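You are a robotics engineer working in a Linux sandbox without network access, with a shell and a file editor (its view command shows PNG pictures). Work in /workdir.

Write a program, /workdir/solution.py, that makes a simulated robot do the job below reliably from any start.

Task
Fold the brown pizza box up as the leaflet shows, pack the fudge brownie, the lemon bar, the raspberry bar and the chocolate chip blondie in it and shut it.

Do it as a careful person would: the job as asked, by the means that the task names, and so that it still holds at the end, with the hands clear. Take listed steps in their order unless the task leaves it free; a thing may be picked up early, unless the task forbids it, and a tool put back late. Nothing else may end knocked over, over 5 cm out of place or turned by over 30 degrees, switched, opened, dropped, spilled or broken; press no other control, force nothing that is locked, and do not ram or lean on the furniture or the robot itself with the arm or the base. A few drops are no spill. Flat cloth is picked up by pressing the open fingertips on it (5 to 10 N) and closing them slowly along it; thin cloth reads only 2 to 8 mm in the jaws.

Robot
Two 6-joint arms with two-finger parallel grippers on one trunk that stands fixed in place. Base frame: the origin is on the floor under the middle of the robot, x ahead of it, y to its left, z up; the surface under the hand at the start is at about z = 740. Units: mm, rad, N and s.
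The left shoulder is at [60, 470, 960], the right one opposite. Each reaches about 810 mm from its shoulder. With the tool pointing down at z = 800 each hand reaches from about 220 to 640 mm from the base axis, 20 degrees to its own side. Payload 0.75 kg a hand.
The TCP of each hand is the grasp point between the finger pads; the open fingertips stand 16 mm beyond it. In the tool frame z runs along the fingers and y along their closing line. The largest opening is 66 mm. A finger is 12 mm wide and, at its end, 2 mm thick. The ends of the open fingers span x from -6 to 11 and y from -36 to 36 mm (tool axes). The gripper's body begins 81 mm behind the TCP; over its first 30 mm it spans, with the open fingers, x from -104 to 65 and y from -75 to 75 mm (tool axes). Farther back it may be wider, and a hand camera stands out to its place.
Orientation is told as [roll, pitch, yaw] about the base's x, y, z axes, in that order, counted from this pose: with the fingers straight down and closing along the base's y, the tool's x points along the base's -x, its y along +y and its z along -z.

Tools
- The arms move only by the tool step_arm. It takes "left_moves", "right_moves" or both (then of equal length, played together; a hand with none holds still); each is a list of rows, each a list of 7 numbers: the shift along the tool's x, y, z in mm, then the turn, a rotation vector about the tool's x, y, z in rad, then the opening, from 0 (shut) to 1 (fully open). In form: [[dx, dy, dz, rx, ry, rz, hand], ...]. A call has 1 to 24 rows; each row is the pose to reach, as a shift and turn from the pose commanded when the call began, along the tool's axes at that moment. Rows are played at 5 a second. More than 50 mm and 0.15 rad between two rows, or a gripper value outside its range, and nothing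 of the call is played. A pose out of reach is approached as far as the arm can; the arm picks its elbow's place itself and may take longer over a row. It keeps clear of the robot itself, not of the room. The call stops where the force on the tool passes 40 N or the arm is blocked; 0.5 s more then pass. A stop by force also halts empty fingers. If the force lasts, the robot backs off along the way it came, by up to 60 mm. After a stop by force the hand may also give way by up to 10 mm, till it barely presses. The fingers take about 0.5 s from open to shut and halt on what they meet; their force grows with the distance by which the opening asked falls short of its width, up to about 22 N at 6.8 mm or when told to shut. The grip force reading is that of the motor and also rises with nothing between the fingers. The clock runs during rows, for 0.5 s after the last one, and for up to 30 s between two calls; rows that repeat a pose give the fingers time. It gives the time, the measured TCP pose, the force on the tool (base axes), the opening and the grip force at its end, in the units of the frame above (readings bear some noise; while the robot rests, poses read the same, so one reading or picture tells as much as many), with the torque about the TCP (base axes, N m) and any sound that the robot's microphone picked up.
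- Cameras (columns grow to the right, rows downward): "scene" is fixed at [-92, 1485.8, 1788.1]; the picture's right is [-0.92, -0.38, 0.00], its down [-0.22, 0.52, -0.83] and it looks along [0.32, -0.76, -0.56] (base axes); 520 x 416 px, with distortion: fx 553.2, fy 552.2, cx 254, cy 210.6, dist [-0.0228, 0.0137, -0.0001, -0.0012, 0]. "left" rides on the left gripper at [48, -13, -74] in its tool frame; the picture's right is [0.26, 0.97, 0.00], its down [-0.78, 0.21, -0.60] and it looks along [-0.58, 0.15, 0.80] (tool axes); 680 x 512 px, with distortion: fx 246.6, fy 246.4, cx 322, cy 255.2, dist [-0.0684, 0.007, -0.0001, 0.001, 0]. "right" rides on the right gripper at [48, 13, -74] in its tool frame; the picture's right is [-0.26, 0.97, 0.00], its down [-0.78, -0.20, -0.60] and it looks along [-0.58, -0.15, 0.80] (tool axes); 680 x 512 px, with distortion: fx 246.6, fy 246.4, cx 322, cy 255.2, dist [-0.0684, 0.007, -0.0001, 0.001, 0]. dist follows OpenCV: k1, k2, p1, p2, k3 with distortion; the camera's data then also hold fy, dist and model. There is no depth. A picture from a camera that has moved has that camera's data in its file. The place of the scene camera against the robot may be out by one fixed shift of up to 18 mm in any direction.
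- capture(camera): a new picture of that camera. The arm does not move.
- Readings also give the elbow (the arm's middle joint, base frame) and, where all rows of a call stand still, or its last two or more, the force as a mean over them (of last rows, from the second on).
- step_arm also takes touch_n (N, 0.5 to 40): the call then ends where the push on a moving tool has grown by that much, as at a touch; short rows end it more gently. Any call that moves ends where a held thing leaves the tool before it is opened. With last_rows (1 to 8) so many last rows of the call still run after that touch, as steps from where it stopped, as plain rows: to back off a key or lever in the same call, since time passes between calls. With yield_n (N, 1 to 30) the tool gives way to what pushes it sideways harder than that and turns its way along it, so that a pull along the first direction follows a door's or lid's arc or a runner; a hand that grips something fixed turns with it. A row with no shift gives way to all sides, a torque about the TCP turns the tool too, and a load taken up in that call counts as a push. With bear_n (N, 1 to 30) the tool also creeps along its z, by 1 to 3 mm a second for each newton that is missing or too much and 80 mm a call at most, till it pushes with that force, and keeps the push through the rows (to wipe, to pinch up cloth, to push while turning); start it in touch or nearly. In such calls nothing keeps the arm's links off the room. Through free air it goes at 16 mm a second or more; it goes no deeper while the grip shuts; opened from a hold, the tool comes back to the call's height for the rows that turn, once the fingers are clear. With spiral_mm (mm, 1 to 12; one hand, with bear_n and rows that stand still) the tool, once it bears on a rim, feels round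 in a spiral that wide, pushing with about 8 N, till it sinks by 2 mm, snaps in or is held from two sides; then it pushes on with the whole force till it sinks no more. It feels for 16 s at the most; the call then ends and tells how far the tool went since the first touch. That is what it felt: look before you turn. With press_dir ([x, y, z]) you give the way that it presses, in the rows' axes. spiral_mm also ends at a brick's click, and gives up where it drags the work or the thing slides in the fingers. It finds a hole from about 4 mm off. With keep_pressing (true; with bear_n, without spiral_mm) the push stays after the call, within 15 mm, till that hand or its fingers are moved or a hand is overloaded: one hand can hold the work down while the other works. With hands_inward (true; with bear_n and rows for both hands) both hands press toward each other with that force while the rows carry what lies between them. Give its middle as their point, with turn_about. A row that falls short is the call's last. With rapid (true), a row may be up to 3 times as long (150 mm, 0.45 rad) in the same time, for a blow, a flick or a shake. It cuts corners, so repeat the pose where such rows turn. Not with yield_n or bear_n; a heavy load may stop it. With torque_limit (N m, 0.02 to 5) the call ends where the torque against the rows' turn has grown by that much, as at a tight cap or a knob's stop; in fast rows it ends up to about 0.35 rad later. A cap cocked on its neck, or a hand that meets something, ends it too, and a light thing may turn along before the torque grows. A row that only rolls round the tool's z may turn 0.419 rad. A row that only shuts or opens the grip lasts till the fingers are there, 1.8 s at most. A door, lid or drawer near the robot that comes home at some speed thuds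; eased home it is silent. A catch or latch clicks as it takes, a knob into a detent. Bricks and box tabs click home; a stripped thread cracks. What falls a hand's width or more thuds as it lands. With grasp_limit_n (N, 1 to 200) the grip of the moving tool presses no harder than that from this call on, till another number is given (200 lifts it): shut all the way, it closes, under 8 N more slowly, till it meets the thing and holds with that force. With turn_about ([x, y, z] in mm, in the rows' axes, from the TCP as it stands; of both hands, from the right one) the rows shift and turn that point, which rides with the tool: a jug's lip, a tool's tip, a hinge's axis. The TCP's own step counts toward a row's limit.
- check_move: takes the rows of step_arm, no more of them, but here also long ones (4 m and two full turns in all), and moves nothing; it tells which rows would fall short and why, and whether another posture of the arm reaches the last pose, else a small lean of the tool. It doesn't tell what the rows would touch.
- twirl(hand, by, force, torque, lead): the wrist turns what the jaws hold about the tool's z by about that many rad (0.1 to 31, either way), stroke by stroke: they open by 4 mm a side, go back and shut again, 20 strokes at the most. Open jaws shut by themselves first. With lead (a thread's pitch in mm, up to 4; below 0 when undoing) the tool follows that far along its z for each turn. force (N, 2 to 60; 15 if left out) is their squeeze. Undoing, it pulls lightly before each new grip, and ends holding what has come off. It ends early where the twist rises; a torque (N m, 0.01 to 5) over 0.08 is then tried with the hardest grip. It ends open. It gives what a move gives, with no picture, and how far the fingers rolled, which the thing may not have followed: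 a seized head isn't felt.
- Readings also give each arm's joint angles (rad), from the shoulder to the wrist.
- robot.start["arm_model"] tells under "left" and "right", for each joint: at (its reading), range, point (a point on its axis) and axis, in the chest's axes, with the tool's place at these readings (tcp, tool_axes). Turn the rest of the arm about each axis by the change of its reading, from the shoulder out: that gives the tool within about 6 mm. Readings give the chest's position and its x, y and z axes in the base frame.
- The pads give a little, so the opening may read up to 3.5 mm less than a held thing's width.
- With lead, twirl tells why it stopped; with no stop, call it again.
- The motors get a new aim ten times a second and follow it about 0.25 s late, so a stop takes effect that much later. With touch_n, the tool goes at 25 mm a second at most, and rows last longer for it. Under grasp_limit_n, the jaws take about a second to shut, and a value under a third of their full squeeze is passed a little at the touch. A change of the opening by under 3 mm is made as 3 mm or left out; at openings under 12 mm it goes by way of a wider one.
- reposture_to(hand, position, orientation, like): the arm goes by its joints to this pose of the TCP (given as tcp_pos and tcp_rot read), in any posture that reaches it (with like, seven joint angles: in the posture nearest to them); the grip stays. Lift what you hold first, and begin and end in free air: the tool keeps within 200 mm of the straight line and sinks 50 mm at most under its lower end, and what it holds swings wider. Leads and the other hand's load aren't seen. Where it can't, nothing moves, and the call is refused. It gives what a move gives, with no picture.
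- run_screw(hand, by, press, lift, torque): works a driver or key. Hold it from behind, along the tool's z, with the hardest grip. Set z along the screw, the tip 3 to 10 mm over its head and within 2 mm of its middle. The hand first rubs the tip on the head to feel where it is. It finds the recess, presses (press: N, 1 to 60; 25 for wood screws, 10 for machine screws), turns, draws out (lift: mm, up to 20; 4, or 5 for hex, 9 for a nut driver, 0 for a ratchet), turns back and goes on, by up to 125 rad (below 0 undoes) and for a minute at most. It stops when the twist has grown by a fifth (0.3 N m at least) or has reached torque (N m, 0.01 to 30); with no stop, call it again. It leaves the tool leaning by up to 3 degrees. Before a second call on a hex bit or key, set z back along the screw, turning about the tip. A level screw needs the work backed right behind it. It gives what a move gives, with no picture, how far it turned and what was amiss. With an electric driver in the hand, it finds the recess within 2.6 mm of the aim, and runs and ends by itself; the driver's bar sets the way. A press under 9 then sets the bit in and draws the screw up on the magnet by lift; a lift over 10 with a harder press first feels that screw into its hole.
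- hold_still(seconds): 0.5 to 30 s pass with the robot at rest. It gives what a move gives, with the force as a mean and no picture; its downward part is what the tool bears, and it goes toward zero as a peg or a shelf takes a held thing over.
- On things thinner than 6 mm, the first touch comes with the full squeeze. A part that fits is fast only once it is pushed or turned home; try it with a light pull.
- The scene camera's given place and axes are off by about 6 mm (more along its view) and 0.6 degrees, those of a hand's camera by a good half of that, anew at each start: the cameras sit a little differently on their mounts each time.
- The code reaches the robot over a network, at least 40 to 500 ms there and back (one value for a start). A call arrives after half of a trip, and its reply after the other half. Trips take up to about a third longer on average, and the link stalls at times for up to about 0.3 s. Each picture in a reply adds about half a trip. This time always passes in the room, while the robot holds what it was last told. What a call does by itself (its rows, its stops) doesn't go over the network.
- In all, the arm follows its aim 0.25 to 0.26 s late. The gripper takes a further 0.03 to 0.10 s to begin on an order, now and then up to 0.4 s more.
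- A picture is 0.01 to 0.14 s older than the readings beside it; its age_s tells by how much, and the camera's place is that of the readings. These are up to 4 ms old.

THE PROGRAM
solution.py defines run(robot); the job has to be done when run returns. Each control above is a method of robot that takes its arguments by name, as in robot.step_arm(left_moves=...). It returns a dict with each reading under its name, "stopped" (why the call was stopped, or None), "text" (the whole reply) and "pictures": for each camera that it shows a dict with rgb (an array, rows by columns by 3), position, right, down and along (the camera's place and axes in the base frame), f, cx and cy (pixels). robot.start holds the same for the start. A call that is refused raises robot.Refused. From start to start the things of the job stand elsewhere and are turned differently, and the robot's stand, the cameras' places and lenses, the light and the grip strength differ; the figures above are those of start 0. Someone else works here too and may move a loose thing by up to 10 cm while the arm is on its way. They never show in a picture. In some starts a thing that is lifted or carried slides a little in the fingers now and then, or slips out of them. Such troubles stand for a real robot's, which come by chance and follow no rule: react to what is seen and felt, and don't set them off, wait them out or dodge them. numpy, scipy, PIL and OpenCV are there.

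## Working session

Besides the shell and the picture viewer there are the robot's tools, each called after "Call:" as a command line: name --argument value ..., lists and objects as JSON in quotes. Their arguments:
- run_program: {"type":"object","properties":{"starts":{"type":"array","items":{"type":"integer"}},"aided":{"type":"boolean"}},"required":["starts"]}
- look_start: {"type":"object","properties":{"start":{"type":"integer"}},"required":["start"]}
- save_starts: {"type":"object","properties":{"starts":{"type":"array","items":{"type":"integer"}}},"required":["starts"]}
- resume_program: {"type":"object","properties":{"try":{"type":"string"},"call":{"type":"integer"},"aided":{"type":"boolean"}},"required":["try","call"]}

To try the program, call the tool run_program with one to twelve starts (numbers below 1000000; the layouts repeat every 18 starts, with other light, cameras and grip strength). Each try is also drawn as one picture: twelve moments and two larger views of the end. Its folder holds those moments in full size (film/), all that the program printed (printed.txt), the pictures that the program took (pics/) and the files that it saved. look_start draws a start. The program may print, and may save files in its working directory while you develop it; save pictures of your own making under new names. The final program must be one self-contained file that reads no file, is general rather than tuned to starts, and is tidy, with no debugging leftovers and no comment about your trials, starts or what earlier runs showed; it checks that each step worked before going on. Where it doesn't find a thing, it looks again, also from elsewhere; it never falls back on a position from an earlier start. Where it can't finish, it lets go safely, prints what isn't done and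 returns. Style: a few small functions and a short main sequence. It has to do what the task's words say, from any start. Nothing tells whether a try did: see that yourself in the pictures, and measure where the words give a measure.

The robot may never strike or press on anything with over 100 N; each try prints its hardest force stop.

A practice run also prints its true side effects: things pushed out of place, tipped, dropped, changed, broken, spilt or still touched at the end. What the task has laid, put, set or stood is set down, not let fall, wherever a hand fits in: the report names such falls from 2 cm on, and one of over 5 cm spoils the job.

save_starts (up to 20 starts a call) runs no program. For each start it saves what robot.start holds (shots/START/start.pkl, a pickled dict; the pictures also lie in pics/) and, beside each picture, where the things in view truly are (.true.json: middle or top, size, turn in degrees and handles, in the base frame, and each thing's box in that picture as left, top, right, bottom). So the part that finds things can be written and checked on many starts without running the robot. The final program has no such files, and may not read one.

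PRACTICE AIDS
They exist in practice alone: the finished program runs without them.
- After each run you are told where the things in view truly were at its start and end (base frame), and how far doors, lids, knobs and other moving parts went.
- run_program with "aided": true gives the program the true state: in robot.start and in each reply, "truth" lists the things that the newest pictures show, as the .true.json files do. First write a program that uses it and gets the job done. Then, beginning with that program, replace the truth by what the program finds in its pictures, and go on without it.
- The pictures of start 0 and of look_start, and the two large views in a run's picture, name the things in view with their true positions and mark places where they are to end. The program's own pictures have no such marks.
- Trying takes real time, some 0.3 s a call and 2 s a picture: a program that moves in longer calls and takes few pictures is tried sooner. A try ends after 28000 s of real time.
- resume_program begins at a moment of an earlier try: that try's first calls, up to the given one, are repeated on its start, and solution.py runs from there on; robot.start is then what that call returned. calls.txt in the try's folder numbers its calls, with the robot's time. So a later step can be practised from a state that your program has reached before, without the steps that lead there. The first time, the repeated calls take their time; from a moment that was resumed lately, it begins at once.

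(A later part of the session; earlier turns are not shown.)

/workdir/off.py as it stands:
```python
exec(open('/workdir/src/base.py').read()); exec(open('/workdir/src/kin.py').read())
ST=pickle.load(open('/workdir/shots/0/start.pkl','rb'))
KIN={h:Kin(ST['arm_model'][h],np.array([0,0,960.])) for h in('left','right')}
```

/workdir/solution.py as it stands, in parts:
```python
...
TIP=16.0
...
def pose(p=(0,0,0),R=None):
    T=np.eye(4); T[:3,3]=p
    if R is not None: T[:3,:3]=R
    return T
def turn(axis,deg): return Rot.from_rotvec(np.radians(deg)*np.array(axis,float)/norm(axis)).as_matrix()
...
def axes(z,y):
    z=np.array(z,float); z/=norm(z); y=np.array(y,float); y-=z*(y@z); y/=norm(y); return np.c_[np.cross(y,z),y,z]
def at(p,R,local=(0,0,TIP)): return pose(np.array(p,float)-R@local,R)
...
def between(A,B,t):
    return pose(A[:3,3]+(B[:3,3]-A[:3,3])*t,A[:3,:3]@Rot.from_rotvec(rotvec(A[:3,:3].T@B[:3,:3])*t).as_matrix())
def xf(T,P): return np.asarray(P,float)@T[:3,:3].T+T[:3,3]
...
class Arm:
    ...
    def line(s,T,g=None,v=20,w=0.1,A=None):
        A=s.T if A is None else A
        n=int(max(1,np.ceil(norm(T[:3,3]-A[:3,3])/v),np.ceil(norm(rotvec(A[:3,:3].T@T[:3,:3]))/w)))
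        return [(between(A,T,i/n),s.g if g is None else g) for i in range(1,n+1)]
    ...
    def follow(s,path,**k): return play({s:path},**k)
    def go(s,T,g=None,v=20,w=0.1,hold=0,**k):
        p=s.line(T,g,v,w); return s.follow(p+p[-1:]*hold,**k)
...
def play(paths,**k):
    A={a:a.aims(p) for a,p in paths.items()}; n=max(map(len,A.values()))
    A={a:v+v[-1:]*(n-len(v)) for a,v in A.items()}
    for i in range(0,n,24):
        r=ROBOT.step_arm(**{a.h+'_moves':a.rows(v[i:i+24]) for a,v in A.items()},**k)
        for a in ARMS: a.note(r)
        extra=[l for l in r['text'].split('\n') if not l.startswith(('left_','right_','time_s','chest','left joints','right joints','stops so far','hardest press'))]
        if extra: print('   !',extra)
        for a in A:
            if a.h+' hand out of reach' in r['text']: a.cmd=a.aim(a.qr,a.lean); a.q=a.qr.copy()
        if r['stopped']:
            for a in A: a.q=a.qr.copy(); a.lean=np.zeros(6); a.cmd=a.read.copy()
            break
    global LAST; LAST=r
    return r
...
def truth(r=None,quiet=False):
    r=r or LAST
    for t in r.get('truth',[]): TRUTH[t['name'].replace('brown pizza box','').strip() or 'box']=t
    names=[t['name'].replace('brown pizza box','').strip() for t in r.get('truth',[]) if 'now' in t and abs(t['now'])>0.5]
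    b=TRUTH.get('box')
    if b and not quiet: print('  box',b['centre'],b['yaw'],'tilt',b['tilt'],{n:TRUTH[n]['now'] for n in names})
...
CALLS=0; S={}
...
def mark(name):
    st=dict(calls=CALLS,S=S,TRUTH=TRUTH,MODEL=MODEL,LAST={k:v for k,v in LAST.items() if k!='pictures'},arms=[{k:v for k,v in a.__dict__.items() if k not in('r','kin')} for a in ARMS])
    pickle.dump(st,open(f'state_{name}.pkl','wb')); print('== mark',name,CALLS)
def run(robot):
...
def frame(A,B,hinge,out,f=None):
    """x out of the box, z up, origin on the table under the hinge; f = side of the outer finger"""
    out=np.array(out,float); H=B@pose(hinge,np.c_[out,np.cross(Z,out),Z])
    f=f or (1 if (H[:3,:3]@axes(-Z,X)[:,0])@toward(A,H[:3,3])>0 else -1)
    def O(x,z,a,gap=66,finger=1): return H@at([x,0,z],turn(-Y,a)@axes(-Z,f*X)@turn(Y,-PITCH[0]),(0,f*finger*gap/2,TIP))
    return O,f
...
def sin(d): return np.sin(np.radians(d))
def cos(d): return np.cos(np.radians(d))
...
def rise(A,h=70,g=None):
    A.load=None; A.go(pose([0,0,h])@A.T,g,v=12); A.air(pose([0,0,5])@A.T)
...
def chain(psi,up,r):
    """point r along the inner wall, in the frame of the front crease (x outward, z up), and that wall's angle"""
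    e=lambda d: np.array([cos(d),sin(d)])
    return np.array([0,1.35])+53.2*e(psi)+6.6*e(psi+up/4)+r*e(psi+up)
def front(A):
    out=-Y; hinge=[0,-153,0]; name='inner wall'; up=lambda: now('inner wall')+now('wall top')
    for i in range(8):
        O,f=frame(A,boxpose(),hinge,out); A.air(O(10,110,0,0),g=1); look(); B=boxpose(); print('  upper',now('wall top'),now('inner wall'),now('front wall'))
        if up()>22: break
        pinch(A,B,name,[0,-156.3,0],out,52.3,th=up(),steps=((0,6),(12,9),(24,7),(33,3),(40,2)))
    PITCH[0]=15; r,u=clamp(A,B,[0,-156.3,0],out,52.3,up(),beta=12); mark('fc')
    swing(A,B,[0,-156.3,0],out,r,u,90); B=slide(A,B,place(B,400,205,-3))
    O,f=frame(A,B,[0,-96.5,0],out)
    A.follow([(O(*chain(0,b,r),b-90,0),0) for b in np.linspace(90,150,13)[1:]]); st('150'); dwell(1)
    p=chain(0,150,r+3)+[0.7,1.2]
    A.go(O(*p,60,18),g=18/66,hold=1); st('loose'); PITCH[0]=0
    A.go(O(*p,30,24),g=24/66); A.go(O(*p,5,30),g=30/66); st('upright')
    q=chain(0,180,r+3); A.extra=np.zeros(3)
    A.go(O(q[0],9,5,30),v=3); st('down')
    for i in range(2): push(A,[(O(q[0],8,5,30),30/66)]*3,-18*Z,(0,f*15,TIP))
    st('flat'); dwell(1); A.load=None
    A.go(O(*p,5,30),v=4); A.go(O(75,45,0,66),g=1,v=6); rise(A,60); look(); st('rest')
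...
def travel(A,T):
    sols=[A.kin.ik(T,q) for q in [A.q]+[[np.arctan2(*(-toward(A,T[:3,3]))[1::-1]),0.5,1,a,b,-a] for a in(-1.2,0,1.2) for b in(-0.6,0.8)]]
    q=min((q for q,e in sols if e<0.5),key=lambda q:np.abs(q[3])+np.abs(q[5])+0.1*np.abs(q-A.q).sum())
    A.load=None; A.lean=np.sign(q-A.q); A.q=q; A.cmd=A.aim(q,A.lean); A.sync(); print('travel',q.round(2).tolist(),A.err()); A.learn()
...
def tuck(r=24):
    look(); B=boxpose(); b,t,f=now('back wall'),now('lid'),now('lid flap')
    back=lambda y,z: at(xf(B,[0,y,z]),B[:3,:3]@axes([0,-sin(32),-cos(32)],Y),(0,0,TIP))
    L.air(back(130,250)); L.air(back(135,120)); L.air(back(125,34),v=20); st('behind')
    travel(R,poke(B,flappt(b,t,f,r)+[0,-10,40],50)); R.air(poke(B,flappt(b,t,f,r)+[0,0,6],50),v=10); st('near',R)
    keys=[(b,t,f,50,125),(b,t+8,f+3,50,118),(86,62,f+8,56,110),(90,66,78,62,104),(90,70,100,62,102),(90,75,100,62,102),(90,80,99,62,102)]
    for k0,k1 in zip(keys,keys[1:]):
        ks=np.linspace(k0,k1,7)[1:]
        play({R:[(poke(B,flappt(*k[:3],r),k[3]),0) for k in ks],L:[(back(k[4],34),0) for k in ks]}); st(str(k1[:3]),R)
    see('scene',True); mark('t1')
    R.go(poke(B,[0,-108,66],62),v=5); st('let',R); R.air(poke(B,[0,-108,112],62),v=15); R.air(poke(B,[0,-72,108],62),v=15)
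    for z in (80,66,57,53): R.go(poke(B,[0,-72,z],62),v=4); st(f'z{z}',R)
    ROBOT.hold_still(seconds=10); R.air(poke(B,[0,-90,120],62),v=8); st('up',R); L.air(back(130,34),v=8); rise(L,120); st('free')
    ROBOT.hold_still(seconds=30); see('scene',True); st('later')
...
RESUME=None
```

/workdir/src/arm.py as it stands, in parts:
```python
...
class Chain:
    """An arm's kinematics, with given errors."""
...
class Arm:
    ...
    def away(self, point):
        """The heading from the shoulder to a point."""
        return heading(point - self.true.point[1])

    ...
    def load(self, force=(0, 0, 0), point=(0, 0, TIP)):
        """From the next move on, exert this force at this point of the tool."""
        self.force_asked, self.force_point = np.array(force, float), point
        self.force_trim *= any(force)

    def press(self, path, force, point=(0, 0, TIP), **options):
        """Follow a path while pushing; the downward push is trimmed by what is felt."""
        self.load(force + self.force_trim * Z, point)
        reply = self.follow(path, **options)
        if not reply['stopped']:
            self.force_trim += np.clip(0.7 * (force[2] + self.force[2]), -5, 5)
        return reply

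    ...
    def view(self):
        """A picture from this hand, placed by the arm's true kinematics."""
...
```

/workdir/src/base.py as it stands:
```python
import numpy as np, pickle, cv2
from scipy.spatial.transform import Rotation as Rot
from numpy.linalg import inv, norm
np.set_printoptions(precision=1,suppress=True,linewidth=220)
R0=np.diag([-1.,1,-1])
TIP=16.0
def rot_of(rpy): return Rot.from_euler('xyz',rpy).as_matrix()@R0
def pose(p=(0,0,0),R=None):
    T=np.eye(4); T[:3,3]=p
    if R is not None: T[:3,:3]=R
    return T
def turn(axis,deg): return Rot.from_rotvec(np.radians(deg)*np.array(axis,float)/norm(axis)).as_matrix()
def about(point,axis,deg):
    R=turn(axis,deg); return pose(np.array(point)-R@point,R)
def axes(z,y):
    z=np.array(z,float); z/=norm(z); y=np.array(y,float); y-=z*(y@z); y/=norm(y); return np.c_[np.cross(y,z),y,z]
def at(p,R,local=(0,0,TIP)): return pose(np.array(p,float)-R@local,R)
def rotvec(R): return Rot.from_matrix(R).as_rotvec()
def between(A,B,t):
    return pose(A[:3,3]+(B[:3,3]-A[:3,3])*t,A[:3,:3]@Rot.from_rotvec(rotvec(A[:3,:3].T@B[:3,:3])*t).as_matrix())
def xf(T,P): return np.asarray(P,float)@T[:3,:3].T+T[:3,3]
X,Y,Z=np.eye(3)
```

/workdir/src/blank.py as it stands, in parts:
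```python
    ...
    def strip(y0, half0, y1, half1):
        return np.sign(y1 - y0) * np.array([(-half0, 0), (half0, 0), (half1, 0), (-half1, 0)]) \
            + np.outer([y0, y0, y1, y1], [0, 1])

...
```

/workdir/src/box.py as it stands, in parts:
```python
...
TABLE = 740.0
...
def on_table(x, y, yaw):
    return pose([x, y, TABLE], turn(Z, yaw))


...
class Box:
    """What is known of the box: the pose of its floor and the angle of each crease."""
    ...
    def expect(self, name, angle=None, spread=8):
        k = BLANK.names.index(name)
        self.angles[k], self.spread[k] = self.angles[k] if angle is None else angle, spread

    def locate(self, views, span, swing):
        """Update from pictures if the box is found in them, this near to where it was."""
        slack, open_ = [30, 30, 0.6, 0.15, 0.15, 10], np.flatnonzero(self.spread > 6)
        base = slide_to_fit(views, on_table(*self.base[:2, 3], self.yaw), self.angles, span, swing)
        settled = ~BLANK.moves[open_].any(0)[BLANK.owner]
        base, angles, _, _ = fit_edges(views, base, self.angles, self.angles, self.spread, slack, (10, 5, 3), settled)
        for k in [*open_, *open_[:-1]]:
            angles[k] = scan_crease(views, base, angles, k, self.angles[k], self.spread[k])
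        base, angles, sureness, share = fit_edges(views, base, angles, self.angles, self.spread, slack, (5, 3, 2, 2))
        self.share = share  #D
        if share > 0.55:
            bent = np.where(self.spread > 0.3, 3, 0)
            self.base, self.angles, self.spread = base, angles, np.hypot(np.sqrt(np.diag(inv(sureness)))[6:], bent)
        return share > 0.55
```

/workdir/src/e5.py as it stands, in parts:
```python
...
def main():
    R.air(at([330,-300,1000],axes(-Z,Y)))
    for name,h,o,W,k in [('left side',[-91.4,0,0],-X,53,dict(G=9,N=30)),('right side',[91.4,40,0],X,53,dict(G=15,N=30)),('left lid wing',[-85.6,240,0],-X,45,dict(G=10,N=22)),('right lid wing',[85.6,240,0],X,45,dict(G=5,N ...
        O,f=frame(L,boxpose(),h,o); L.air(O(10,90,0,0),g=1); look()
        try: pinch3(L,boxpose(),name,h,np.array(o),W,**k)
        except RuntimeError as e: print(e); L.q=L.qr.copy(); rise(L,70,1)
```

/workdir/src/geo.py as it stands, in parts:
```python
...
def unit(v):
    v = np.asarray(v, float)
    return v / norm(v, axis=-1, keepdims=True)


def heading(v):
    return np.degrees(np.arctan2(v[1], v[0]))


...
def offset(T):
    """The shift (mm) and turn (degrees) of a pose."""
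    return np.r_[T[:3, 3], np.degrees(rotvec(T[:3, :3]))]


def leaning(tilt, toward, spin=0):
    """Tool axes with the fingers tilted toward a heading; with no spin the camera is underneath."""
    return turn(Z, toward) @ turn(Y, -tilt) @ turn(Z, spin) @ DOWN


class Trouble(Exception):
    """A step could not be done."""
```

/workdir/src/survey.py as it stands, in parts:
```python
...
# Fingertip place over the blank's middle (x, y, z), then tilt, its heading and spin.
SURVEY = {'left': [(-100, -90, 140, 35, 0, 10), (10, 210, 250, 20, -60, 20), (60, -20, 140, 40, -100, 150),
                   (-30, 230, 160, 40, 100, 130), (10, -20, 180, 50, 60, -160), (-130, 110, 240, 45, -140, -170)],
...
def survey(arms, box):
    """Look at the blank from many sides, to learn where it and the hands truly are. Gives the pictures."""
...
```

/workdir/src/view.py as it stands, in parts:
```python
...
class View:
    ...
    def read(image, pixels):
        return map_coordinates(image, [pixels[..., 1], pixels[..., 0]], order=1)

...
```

```bash
cd /workdir && mkdir -p old && mv src/{base,kin,arm0,dev,ops,ops2,c1,x0,e1,e2,e3,e4,e5,e6,e7,e8,e9}.py old/ && mv mk.py off.py t[1-9].py t1[0-8].py old/ && python - <<'E'
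s=open('src/survey.py').read()
a=s.index("SURVEY = "); b=s.index("ASIDE = ")
s=s[:a]+"""SURVEY = {'left': [(10, 210, 250, 20, -60, 20), (-30, 230, 160, 40, 100, 130), (10, -20, 180, 50, 60, -160),
                   (-100, -90, 140, 35, 0, 10), (-130, 110, 240, 45, -140, -170), (60, -20, 140, 40, -100, 150)],
          'right': [(-140, -150, 140, 45, 90, -40), (-90, -260, 150, 30, 20, 110), (-50, -260, 200, 60, 80, 40),
                    (-130, -220, 160, 40, 140, -160), (-50, -320, 240, 55, 80, -180)]}
"""+s[b:]
open('src/survey.py','w').write(s)
E
cat > src/hands.py <<'E'
# ---------------------------------------------------------------- what the hands do to card
class Jaws:
    """Poses for jaws that close across a line on the box: x outward from the line, z up from the table."""

    def __init__(self, arm, box, point, out):
        self.frame = box.base @ pose(point, np.c_[out, np.cross(Z, out), Z])
        self.out, self.along = self.frame[:3, 0], self.frame[:3, 1]
        self.flip = -1 if cos(heading(self.along) - arm.away(self.frame[:3, 3])) > 0 else 1

    def tip(self, gap):
        """The outer fingertip in the tool's frame; the inner one for a gap below 0."""
        return np.array([0, self.flip * gap / 2, TIP])

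    def outer(self, x, z, tilt=0, gap=0):
        """The outer fingertip at (x, z), the hand leaning inward by tilt."""
        return self.frame @ at([x, 0, z], turn(-Y, tilt) @ axes(-Z, self.flip * X), self.tip(gap))

    def inner(self, x, z, tilt, gap):
        return self.outer(x, z, tilt, -gap)

    def inner_x(self, T, gap):
        return xf(inv(self.frame) @ T, self.tip(-gap))[0]


def steps(start, end, count):
    return np.linspace(start, end, count + 1)[1:]


def watch(right, box):
    """Put the right hand where it sees the box from the front, out of the left hand's way."""
    middle = np.r_[np.clip(box.base[:2, 3], (380, 130), (460, 280)), TABLE]
    right.travel(at(middle + (-60, -340, 230), leaning(42, 80, 15)))
    right.go(right.T, 66, grasp_limit_n=200)


def look(arm, box, point, out, height=115):
    """Find the box from above a point of it, and again from higher up if need be. Gives the jaws' poses there."""
    for lift in (0, 90, 170):
        arm.go(Jaws(arm, box, point, out).outer(10, height + lift), 66, step=40, grasp_limit_n=200)
        views = [a.view() for a in (arm, arm.other) if a.gap > 60]
        before = box.base[:3, 3]
        if box.locate(views, 24, 8) or box.locate(views, 130, 40):
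            compare(box, views)  #D
            if norm(box.base[:3, 3] - before) < 50:
                return Jaws(arm, box, point, out)
        else: compare(box, views, 'LOST')  #D
    raise Trouble('the box is not where it can be seen')


def land(arm, jaws, x, gap, weight, nudge=0):
    """Set the outer fingertip on the table at x and lean till the inner one bears too. Gives that tilt and height."""
    tilt = -4.2
    arm.go(jaws.outer(x + nudge, 90, tilt, gap), gap)
    arm.travel(arm.T)
    arm.go(jaws.outer(x + nudge, 8, tilt, gap), step=14)
    if nudge:
        arm.follow(arm.line(jaws.outer(x + nudge, 2, tilt, gap), step=3))
        arm.go(jaws.outer(x, 1.5, tilt, gap), step=3)
    arm.go(jaws.outer(x, -1, tilt, gap), step=4)
    arm.press([(jaws.outer(x, -0.5, tilt, gap), gap)] * 2, -0.6 * weight * Z, jaws.tip(40))
    for _ in range(14):
        tilt += 0.4
        arm.press([(jaws.outer(x, -0.5, tilt, gap), gap)] * 2, -weight * Z)
        if arm.force[2] > 0.8 * weight and arm.moment @ jaws.along > 0.0066 * arm.force[2]:
            break
    return tilt, -0.5 - gap * sin(tilt)


def drag(arm, box, spot):
    """Slide the blank to a spot with both fingertips pressed on its floor."""
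    jaws = look(arm, box, [0, 0, CARD], -Y)
    land(arm, jaws, 33, 66, 14)
    way = (spot - box.base)[:3, 3]
    path = arm.line(spot @ inv(box.base) @ arm.T, step=8)
    for first in range(0, len(path), 6):
        arm.press(path[first:first + 6], -14 * Z + 5.6 * way / max(norm(way), 10))
    box.base = spot
    let_up(arm)


def let_up(arm):
    arm.load(-3 * Z)
    arm.go(arm.T, rest=1)
    arm.rise()


def pry(arm, jaws, tilt, z, end, least):
    """Pinch a flat panel between its edge and the pinned inner fingertip and tip it up.

    The blank is pushed along as the hand leans, which keeps the edge on the outer finger.
    Gives the inner fingertip's place, the tilt, and whether the panel has folded between the jaws.
    """
    arm.press([(arm.T, max(least, arm.gap - 18))] * 7, -26 * Z, grasp_limit_n=6)
    x, width = jaws.inner_x(arm.T, arm.gap), arm.gap
    for to, push in ((tilt, 6), (12, 9), (24, 8), (36, 3), (end, 2)):
        keys = steps((x, tilt), (x - push, to), 3 if to == tilt else 7)
        path = [(jaws.inner(u, z, a, arm.gap), max(least, arm.gap - 14)) for u, a in keys]
        arm.press(path, -26 * Z - 7.8 * jaws.out, jaws.tip(-60))
        x, tilt = keys[-1]
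        trace(arm, f'a{tilt:.0f}')  #D
        if arm.gap < width - 11:
            return x, tilt, True
    return x, tilt, False


def stroke(arm, box, jaws, spot, width, angle, peak, wait, apex=None):
    """Bend a panel once toward `peak` degrees, the inner fingertip pinning the card inside its crease."""
    reach = apex or width * cos(angle) + CARD / 2 * sin(angle)
    pin = min(63 - reach, 8 if apex else width - 3 if angle > 12 else 12)
    gap, rest = min(66, reach + pin + 4), 180 - peak
    end = 35 if pin > 45 else 40 if pin > 30 else 38 if apex and angle > 15 else 46
    if peak > 90 + end:
        least = (pin * sin(rest) + CARD / 2 * (1 - cos(rest))) / sin(end + rest)
    else:
        least = (pin - width * cos(rest)) * cos(end) + width * sin(rest) * sin(end) + 1
    tilt, z = land(arm, jaws, reach - 4 if apex else gap - pin, gap, 26 if angle < 40 else 18, 12 if apex else 0)
    x = first = jaws.inner_x(arm.T, gap)
    folded = angle > 40
    if not folded:
        x, tilt, folded = pry(arm, jaws, tilt, z, end, least)

    def lean(to, count, weight, **options):
        path = [(jaws.inner(x, z, a, g), g) for a, g in steps((tilt, arm.gap), to, count)]
        arm.press(path, -weight * Z, jaws.tip(-60), **options)
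        trace(arm, f'f{to[0]:.0f}')  #D
        return to[0]

    if folded:
        half = max(tilt, 0.8 * end), 0.75 * arm.gap + 0.25 * least
        for key in (half, *steps(half, (end, least), 2)):
            tilt = lean(key, 6, 20, grasp_limit_n=14)
        arm.robot.hold_still(seconds=wait)
    arm.force_trim = 0
    lean((25 if folded else 36, 66), 9 if folded else 3, 10)
    slid = min(x - first + gap - reach - pin, 0) * jaws.out
    back = np.r_[(spot - box.base)[:2, 3], 0] - slid
    back *= min(1, 50 / norm(back))
    if norm(back) > 8:
        arm.press(arm.line(pose(back) @ arm.T, step=7), -12 * Z + 5 * unit(back), jaws.tip(-60))
        slid = slid + back
    box.base = pose(slid) @ box.base
    if apex and angle > 15:
        arm.load(-3 * Z)
        arm.go(arm.T, rest=1)
        arm.load()
        arm.go(arm.T @ pose(-100 * Z), step=10)
    else:
        let_up(arm)


def crease(arm, box, name, point, out, width, spot, goal, peak):
    """Work a crease till its panel stays up at the goal by itself."""
    for _ in range(9):
        jaws = look(arm, box, point, out)
        angle = box[name] + (box['top'] if name == 'inner' else 0)
        if angle > goal:
            return
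        stroke(arm, box, jaws, spot, width, angle, peak, 25 if angle > 40 or name == 'inner' else 0.5)
        box.expect(name, 55, 30)
        if name in ('left', 'right') and angle > 12:
            box.expect(name + ' front ear', -12)
            box.expect(name + ' back ear', -12)
    raise Trouble(f'the {name} crease does not stay folded')


def fold_ear(arm, box, sx, sy):
    """Pin the floor with one fingertip in a corner and sweep the ear round with the other."""
    name = ('left' if sx < 0 else 'right') + (' front ear' if sy < 0 else ' back ear')
    for _ in range(4):
        look(arm, box, [sx * 60, sy * 80, 0], sy * Y, 130)
        if box[name] > 62:
            return
        pin = np.array([sx * 76.4, sy * 62.3, CARD])
        flip = Jaws(arm, box, pin, sy * Y).flip

        def held(swing, gap, z=-0.5):
            out = np.array([-sx * cos(swing), -sy * sin(swing), 0])
            return box.base @ at(pin + z * Z, turn(np.cross(out, Z), 5) @ axes(-Z, flip * out), (0, -flip * gap / 2, TIP))

        def sweep(keys):
            for start, end in zip(keys, keys[1:]):
                arm.press([(held(*key), key[1]) for key in steps(start, end, 5)], -13 * Z, (0, -20 * flip, TIP))

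        arm.travel(held(-132, 66, 90))
        arm.go(held(-132, 66, 8), step=14)
        arm.go(held(-132, 66, -1), step=4)
        for _ in range(2):
            arm.press([(held(-132, 66), 66)] * 2, -13 * Z, (0, -20 * flip, TIP))
        sweep([(-132, 66), (-110, 60), (-85, 45), (-65, 28), (-48, 14), (-43, 4)])
        trace(arm, 'in')  #D
        arm.robot.hold_still(seconds=30)
        sweep([(-43, arm.gap + 3), (-60, 26), (-85, 46), (-120, 60)])
        arm.rise(80)
        box.expect(name, 60, 30)
        box.expect(name.split()[0], 76)
    raise Trouble(f'the {name} does not stay folded')


def take_wall(arm, box, side, spot=None):
    """Grip a side wall lightly, which sets it upright, and slide the box by it to a spot."""
    sx = -1 if side == 'left' else 1
    jaws = look(arm, box, [sx * 91.4, 0, 0], sx * X)
    arm.go(jaws.outer(4, 75), 50)
    arm.travel(arm.T)
    arm.go(jaws.outer(4, 24), step=12)
    arm.go(jaws.outer(-2, 24, 5), 0, rest=6, grasp_limit_n=8)
    if spot is not None:
        goal = spot @ inv(box.base) @ arm.T
        arm.follow([(between(arm.T, goal, t), 0) for t in steps(0, 1, 2 * len(arm.line(goal)))])
        box.base = spot
    trace(arm, 'wall')  #D
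    arm.go(arm.T, 30, rest=1)
    arm.rise(70)
    box.expect(side, 88, 5)


E
cat > src/dev.py <<'E'
import pickle, base64, time
np.set_printoptions(precision=1, suppress=True, linewidth=220)
TRUTH = {}; CALLS = 0; S = {}; CLOCK = [0]; TR = []
TN = {'front wall': 'front', 'wall top': 'top', 'inner wall': 'inner', 'back wall': 'back', 'lid': 'lid', 'lid flap': 'flap', 'left side': 'left', 'right side': 'right'}
class Counted:
    def __init__(s, r): s._r = r; s.start = r.start; s.Refused = r.Refused
    def __getattr__(s, n):
        f = getattr(s._r, n)
        def g(**k):
            global CALLS
            r = f(**k); CALLS += 1; CLOCK[0] = r.get('time_s', CLOCK[0])
            for t in r.get('truth', []):
                m = t['name'].replace('brown pizza box', '').strip() or 'box'; TRUTH[TN.get(m, m.replace('lid wing', 'wing'))] = t
            return r
        return g
def short(n): return ''.join(w[0] for w in n.split()) if ' ' in n else n[:2]
def extras(r):
    e = [l for l in r['text'].split('\n') if not l.startswith(('left_', 'right_', 'time_s', 'chest', 'left joints', 'right joints', 'stops so far', 'hardest press')) and l]
    if e: flush(); print('   !', CALLS, str(e)[:260])
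def tangles(): return {n: t['now'] for n, t in TRUTH.items() if 'now' in t}
def flush():
    if TR: print('    ', ' '.join(TR)); TR.clear()
def trace(arm, tag):
    a = tangles(); old = S.get('ta', {}); S['ta'] = a
    TR.append(f"{tag}[g{arm.gap:.0f} F{arm.force[2]:.0f} " + ','.join(f'{short(n)}{v:.0f}' for n, v in a.items() if abs(v - old.get(n, 0)) > 1.5) + ']')
def compare(box, views, tag=''):
    flush(); b = TRUTH.get('box'); a = tangles(); S['ta'] = a
    S['looks'] = S.get('looks', 0) + 1
    pickle.dump(dict(calls=CALLS, T=[(v.camera, v.T) for v in views], before=getattr(box, 'before', None), after=(box.base, box.angles, box.spread), truth=(b, a), gauge=S.get('gauge')), open(f'look_{CALLS:04d}.pkl', 'wb'))
    err = ''
    if b:
        G = S.get('gauge', np.eye(4)) @ box.base; err = f"err {G[:2, 3] - b['centre'][:2]} {heading(G[:3, 0]) - b['yaw']:.1f}" + (f" TILT{b['tilt']}" if b['tilt'] else '')
    print(f'{CALLS} {CLOCK[0]:.0f}s {tag}', box.base[:2, 3].round().astype(int), f'{box.yaw:.0f} sh{box.share:.2f}', err,
          ' '.join(f"{short(n)}{v:.0f}" + (f'({a[n]:.0f})' if n in a and abs(a[n] - v) > 2.5 else '') for n, v in zip(BLANK.names, box.angles) if abs(v) > 2 or abs(a.get(n, 0)) > 2))
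def gauge(box):
    b = TRUTH.get('box')
    if b: S['gauge'] = on_table(*b['centre'][:2], b['yaw']) @ inv(box.base); print('gauge', offset(inv(box.base) @ S['gauge'] @ box.base))
def mark(name):
    flush()
    st = dict(calls=CALLS, S=S, TRUTH=TRUTH, box=dict(box.__dict__), arms=[{k: (v.__dict__ if isinstance(v, Chain) else v) for k, v in a.__dict__.items() if k not in ('robot', 'other')} for a in (L, R)])
    pickle.dump(st, open(f'state_{name}.pkl', 'wb')); print('== mark', name, CALLS, f'{CLOCK[0]:.0f}s')
def run(robot):
    global CALLS, L, R, box
    robot = Counted(robot); box = Box()
    if RESUME:
        st = pickle.loads(base64.b64decode(RESUME)); CALLS = st['calls']; S.update(st['S']); TRUTH.update(st['TRUTH']); box.__dict__.update(st['box']); A = []
        for d in st['arms']:
            a = Arm.__new__(Arm); a.__dict__.update(d); a.robot = robot; A.append(a)
            for k in ('told', 'true'): c = Chain.__new__(Chain); c.__dict__.update(d[k]); setattr(a, k, c)
        L, R = A
    else: L, R = Arm(robot, 'left'), Arm(robot, 'right')
    L.other, R.other = R, L
    try: main()
    except Trouble as t: flush(); print('TROUBLE', t)
    flush()
E
sed -i "s/^        slack, open_ = \[30/        self.before = self.base, self.angles.copy(), self.spread.copy()  #D\n&/" src/box.py
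cat > mk.py <<'E'
import sys,base64,pickle,glob,os
PARTS=['geo','blank','view','arm','box','survey','room','hands','front','lid','bars','job']
src=''.join(open(f'src/{f}.py').read() for f in PARTS if os.path.exists(f'src/{f}.py'))
if sys.argv[1]=='final':
    open('solution.py','w').write(open('src/head.py').read()+''.join(l for l in src.splitlines(True) if not l.rstrip().endswith('#D')).rstrip()+'\n'); sys.exit()
res='RESUME=None\n'
if len(sys.argv)>2:
    d=glob.glob(f'runs/{int(sys.argv[2]):03d}_*')[0] if sys.argv[2].isdigit() else glob.glob('runs/'+sys.argv[2]+'*')[0]
    b=open(glob.glob(f'{d}/**/state_{sys.argv[3]}.pkl',recursive=True)[0],'rb').read()
    res=f'RESUME={base64.b64encode(b)!r}\n'; print('try',d,'call',pickle.loads(b)['calls'])
open('solution.py','w').write(src+open('src/dev.py').read()+open(f'src/{sys.argv[1]}.py').read()+res)
E
cat > src/e1.py <<'E'
def main():
    views=survey((L,R),box); gauge(box); pickle.dump([(v.camera,v.T) for v in views]+[box.base],open('survey.pkl','wb'))
    watch(R,box); mark('s')
    spot=on_table(415,195,0); drag(L,box,spot)
    crease(L,box,'right',[91.4,0,0],X,53,spot,86,162); mark('r')
E
python mk.py e1
```

```text
(no output)
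```

Call:
run_program --starts '[0]' --aided true

```text
start 0: the program ran to its end; ended at 249 s after 155 calls; force stops 0; side effects: none; picture: runs/082_start0/film.png
truly, at the start (base frame, mm): brown pizza box middle [458.0, 199.0, 741.0], turned 17.0 degrees; fudge brownie middle [595.0, -283.0, 754.0], turned 74.0 degrees; brown pizza box inside top [457.0, 201.0, 743.0], turned 17.0 degrees; lemon bar middle [619.0, -213.0, 754.0], turned 72.0 degrees; raspberry bar middle [491.0, -247.0, 754.0], turned 70.0 degrees; chocolate chip blondie middle [515.0, -177.0, 754.0], turned 68.0 degrees; brown pizza box left front ear middle [380.0, 48.0, 741.0], turned to -0.0 degrees (shut 90.0, open 0.0); brown pizza box left side middle [345.0, 165.0, 741.0], turned to 0.0 degrees (shut 90.0, open 0.0); brown pizza box front wall middle [493.0, 81.0, 741.0], turned to -0.0 degrees (shut 90.0, open 0.0); brown pizza box left back ear middle [309.0, 282.0, 741.0], turned to 0.0 degrees (shut 90.0, open 0.0); brown pizza box wall top middle [502.0, 52.0, 741.0], turned to -0.0 degrees (shut 90.0, open 0.0); brown pizza box inner wall middle [510.0, 24.0, 741.0], turned to -0.0 degrees (shut 90.0, open 0.0); air vent middle [360.0, -395.0, 751.0], turned -90.0 degrees; bottle collar middle [450.0, -395.0, 752.0], turned -90.0 degrees; small baking sheet middle [555.0, -230.0, 746.0], turned 71.0 degrees; brown pizza box back wall middle [422.0, 317.0, 741.0], turned to -0.0 degrees (shut 90.0, open 0.0)
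truly, at the end (base frame, mm): brown pizza box middle [409.0, 194.0, 742.0], turned 17.0 degrees; fudge brownie middle [595.0, -283.0, 754.0], turned 74.0 degrees; brown pizza box inside top [408.0, 196.0, 743.0], turned 17.0 degrees; lemon bar middle [619.0, -213.0, 754.0], turned 72.0 degrees; raspberry bar middle [491.0, -247.0, 754.0], turned 70.0 degrees; chocolate chip blondie middle [515.0, -177.0, 754.0], turned 68.0 degrees; brown pizza box right side middle [497.0, 221.0, 768.0], turned to 86.8 degrees (shut 90.0, open 0.0); brown pizza box right front ear middle [538.0, 106.0, 768.0], turned to -10.4 degrees (shut 90.0, open 0.0); brown pizza box right back ear middle [467.0, 340.0, 768.0], turned to -10.4 degrees (shut 90.0, open 0.0); brown pizza box front wall middle [445.0, 76.0, 742.0], turned to 0.0 degrees (shut 90.0, open 0.0); brown pizza box back wall middle [372.0, 312.0, 741.0], turned to -0.0 degrees (shut 90.0, open 0.0); brown pizza box wall top middle [454.0, 48.0, 742.0], turned to -0.0 degrees (shut 90.0, open 0.0); box leaflet middle [746.0, 147.0, 873.0], turned -92.0 degrees; brown pizza box inner wall middle [462.0, 20.0, 742.0], turned to -0.0 degrees (shut 90.0, open 0.0); brown pizza box left side middle [296.0, 159.0, 742.0], turned to 0.1 degrees (shut 90.0, open 0.0); brown pizza box right lid wing middle [440.0, 460.0, 742.0], turned to 0.1 degrees (shut 90.0, open 0.0)
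truly, parts that move: brown pizza box left front ear turns from 90 (shut) to 0 (open) degrees: -0 at the start, -0 to -0 on the way, 0 at the end; brown pizza box left side turns from 90 (shut) to 0 (open) degrees: 0 at the start, 0 to 0.1 on the way, 0.1 at the end; brown pizza box front wall turns from 90 (shut) to 0 (open) degrees: -0 at the start, -0 to 0.1 on the way, 0 at the end; brown pizza box left back ear turns from 90 (shut) to 0 (open) degrees: 0 at the start, 0 to 0 on the way, 0 at the end; brown pizza box wall top turns from 90 (shut) to 0 (open) degrees: -0 at the start, -0 to -0 on the way, -0 at the end; brown pizza box inner wall turns from 90 (shut) to 0 (open) degrees: -0 at the start, -0 to -0 on the way, -0 at the end; brown pizza box back wall turns from 90 (shut) to 0 (open) degrees: -0 at the start, -0 to 0.1 on the way, -0 at the end; brown pizza box right lid wing turns from 90 (shut) to 0 (open) degrees: 0 at the start, 0 to 0.1 on the way, 0.1 at the end
misfit [2.6 3.  2.2 3.2 3.6 2.3 1.  1.1 2.3 1.  0.8]
gauge [1.8 2.7 0.  0.  0.  0.6]
== mark s 39 54s
42 57s  [457 197] 16 sh0.87 err [-0.1  0.8] -0.0 
64 86s  [425 197] 14 sh0.92 err [-0.1  0.6] 0.4 
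     a-2[g62 F22 ] a12[g62 F26 ri17] a24[g48 F23 ri3] f37[g34 F18 ] f41[g21 F20 ] f46[g6 F19 ] f25[g65 F17 ]
89 123s  [415 194] 15 sh0.83 err [1.  0.6] 0.1 ri3
     a-2[g61 F24 ] a12[g60 F27 ri20] a24[g58 F25 ri33] a36[g57 F22 ri45] a46[g55 F27 ri57] f36[g64 F11 ri26]
112 159s  [410 191] 14 sh0.90 err [0.4 0.5] -0.1 ri25
     a-3[g58 F31 ] a12[g53 F25 ri49] f37[g42 F18 ri77]
   ! 125 ['stopped in row 6 (left hand): the held thing left the tool; the commanded pose is now the measured one']
     f41[g23 F6 ri102] f46[g4 F14 ri129] f25[g66 F7 ri71]
134 193s  [402 190] 15 sh0.91 err [0.3 0.1] -0.1 ri72 rbe-6(0)
     f28[g53 F22 ri102] f32[g36 F18 ri124] f35[g21 F18 rbe-8,ri141,rfe-8] f25[g65 F17 rbe-10,ri87,rfe-10]
155 248s  [408 192] 17 sh0.87 err [0.3 0.5] 0.3 ri88 rfe-11 rbe-13(-10)
== mark r 155 248s
```

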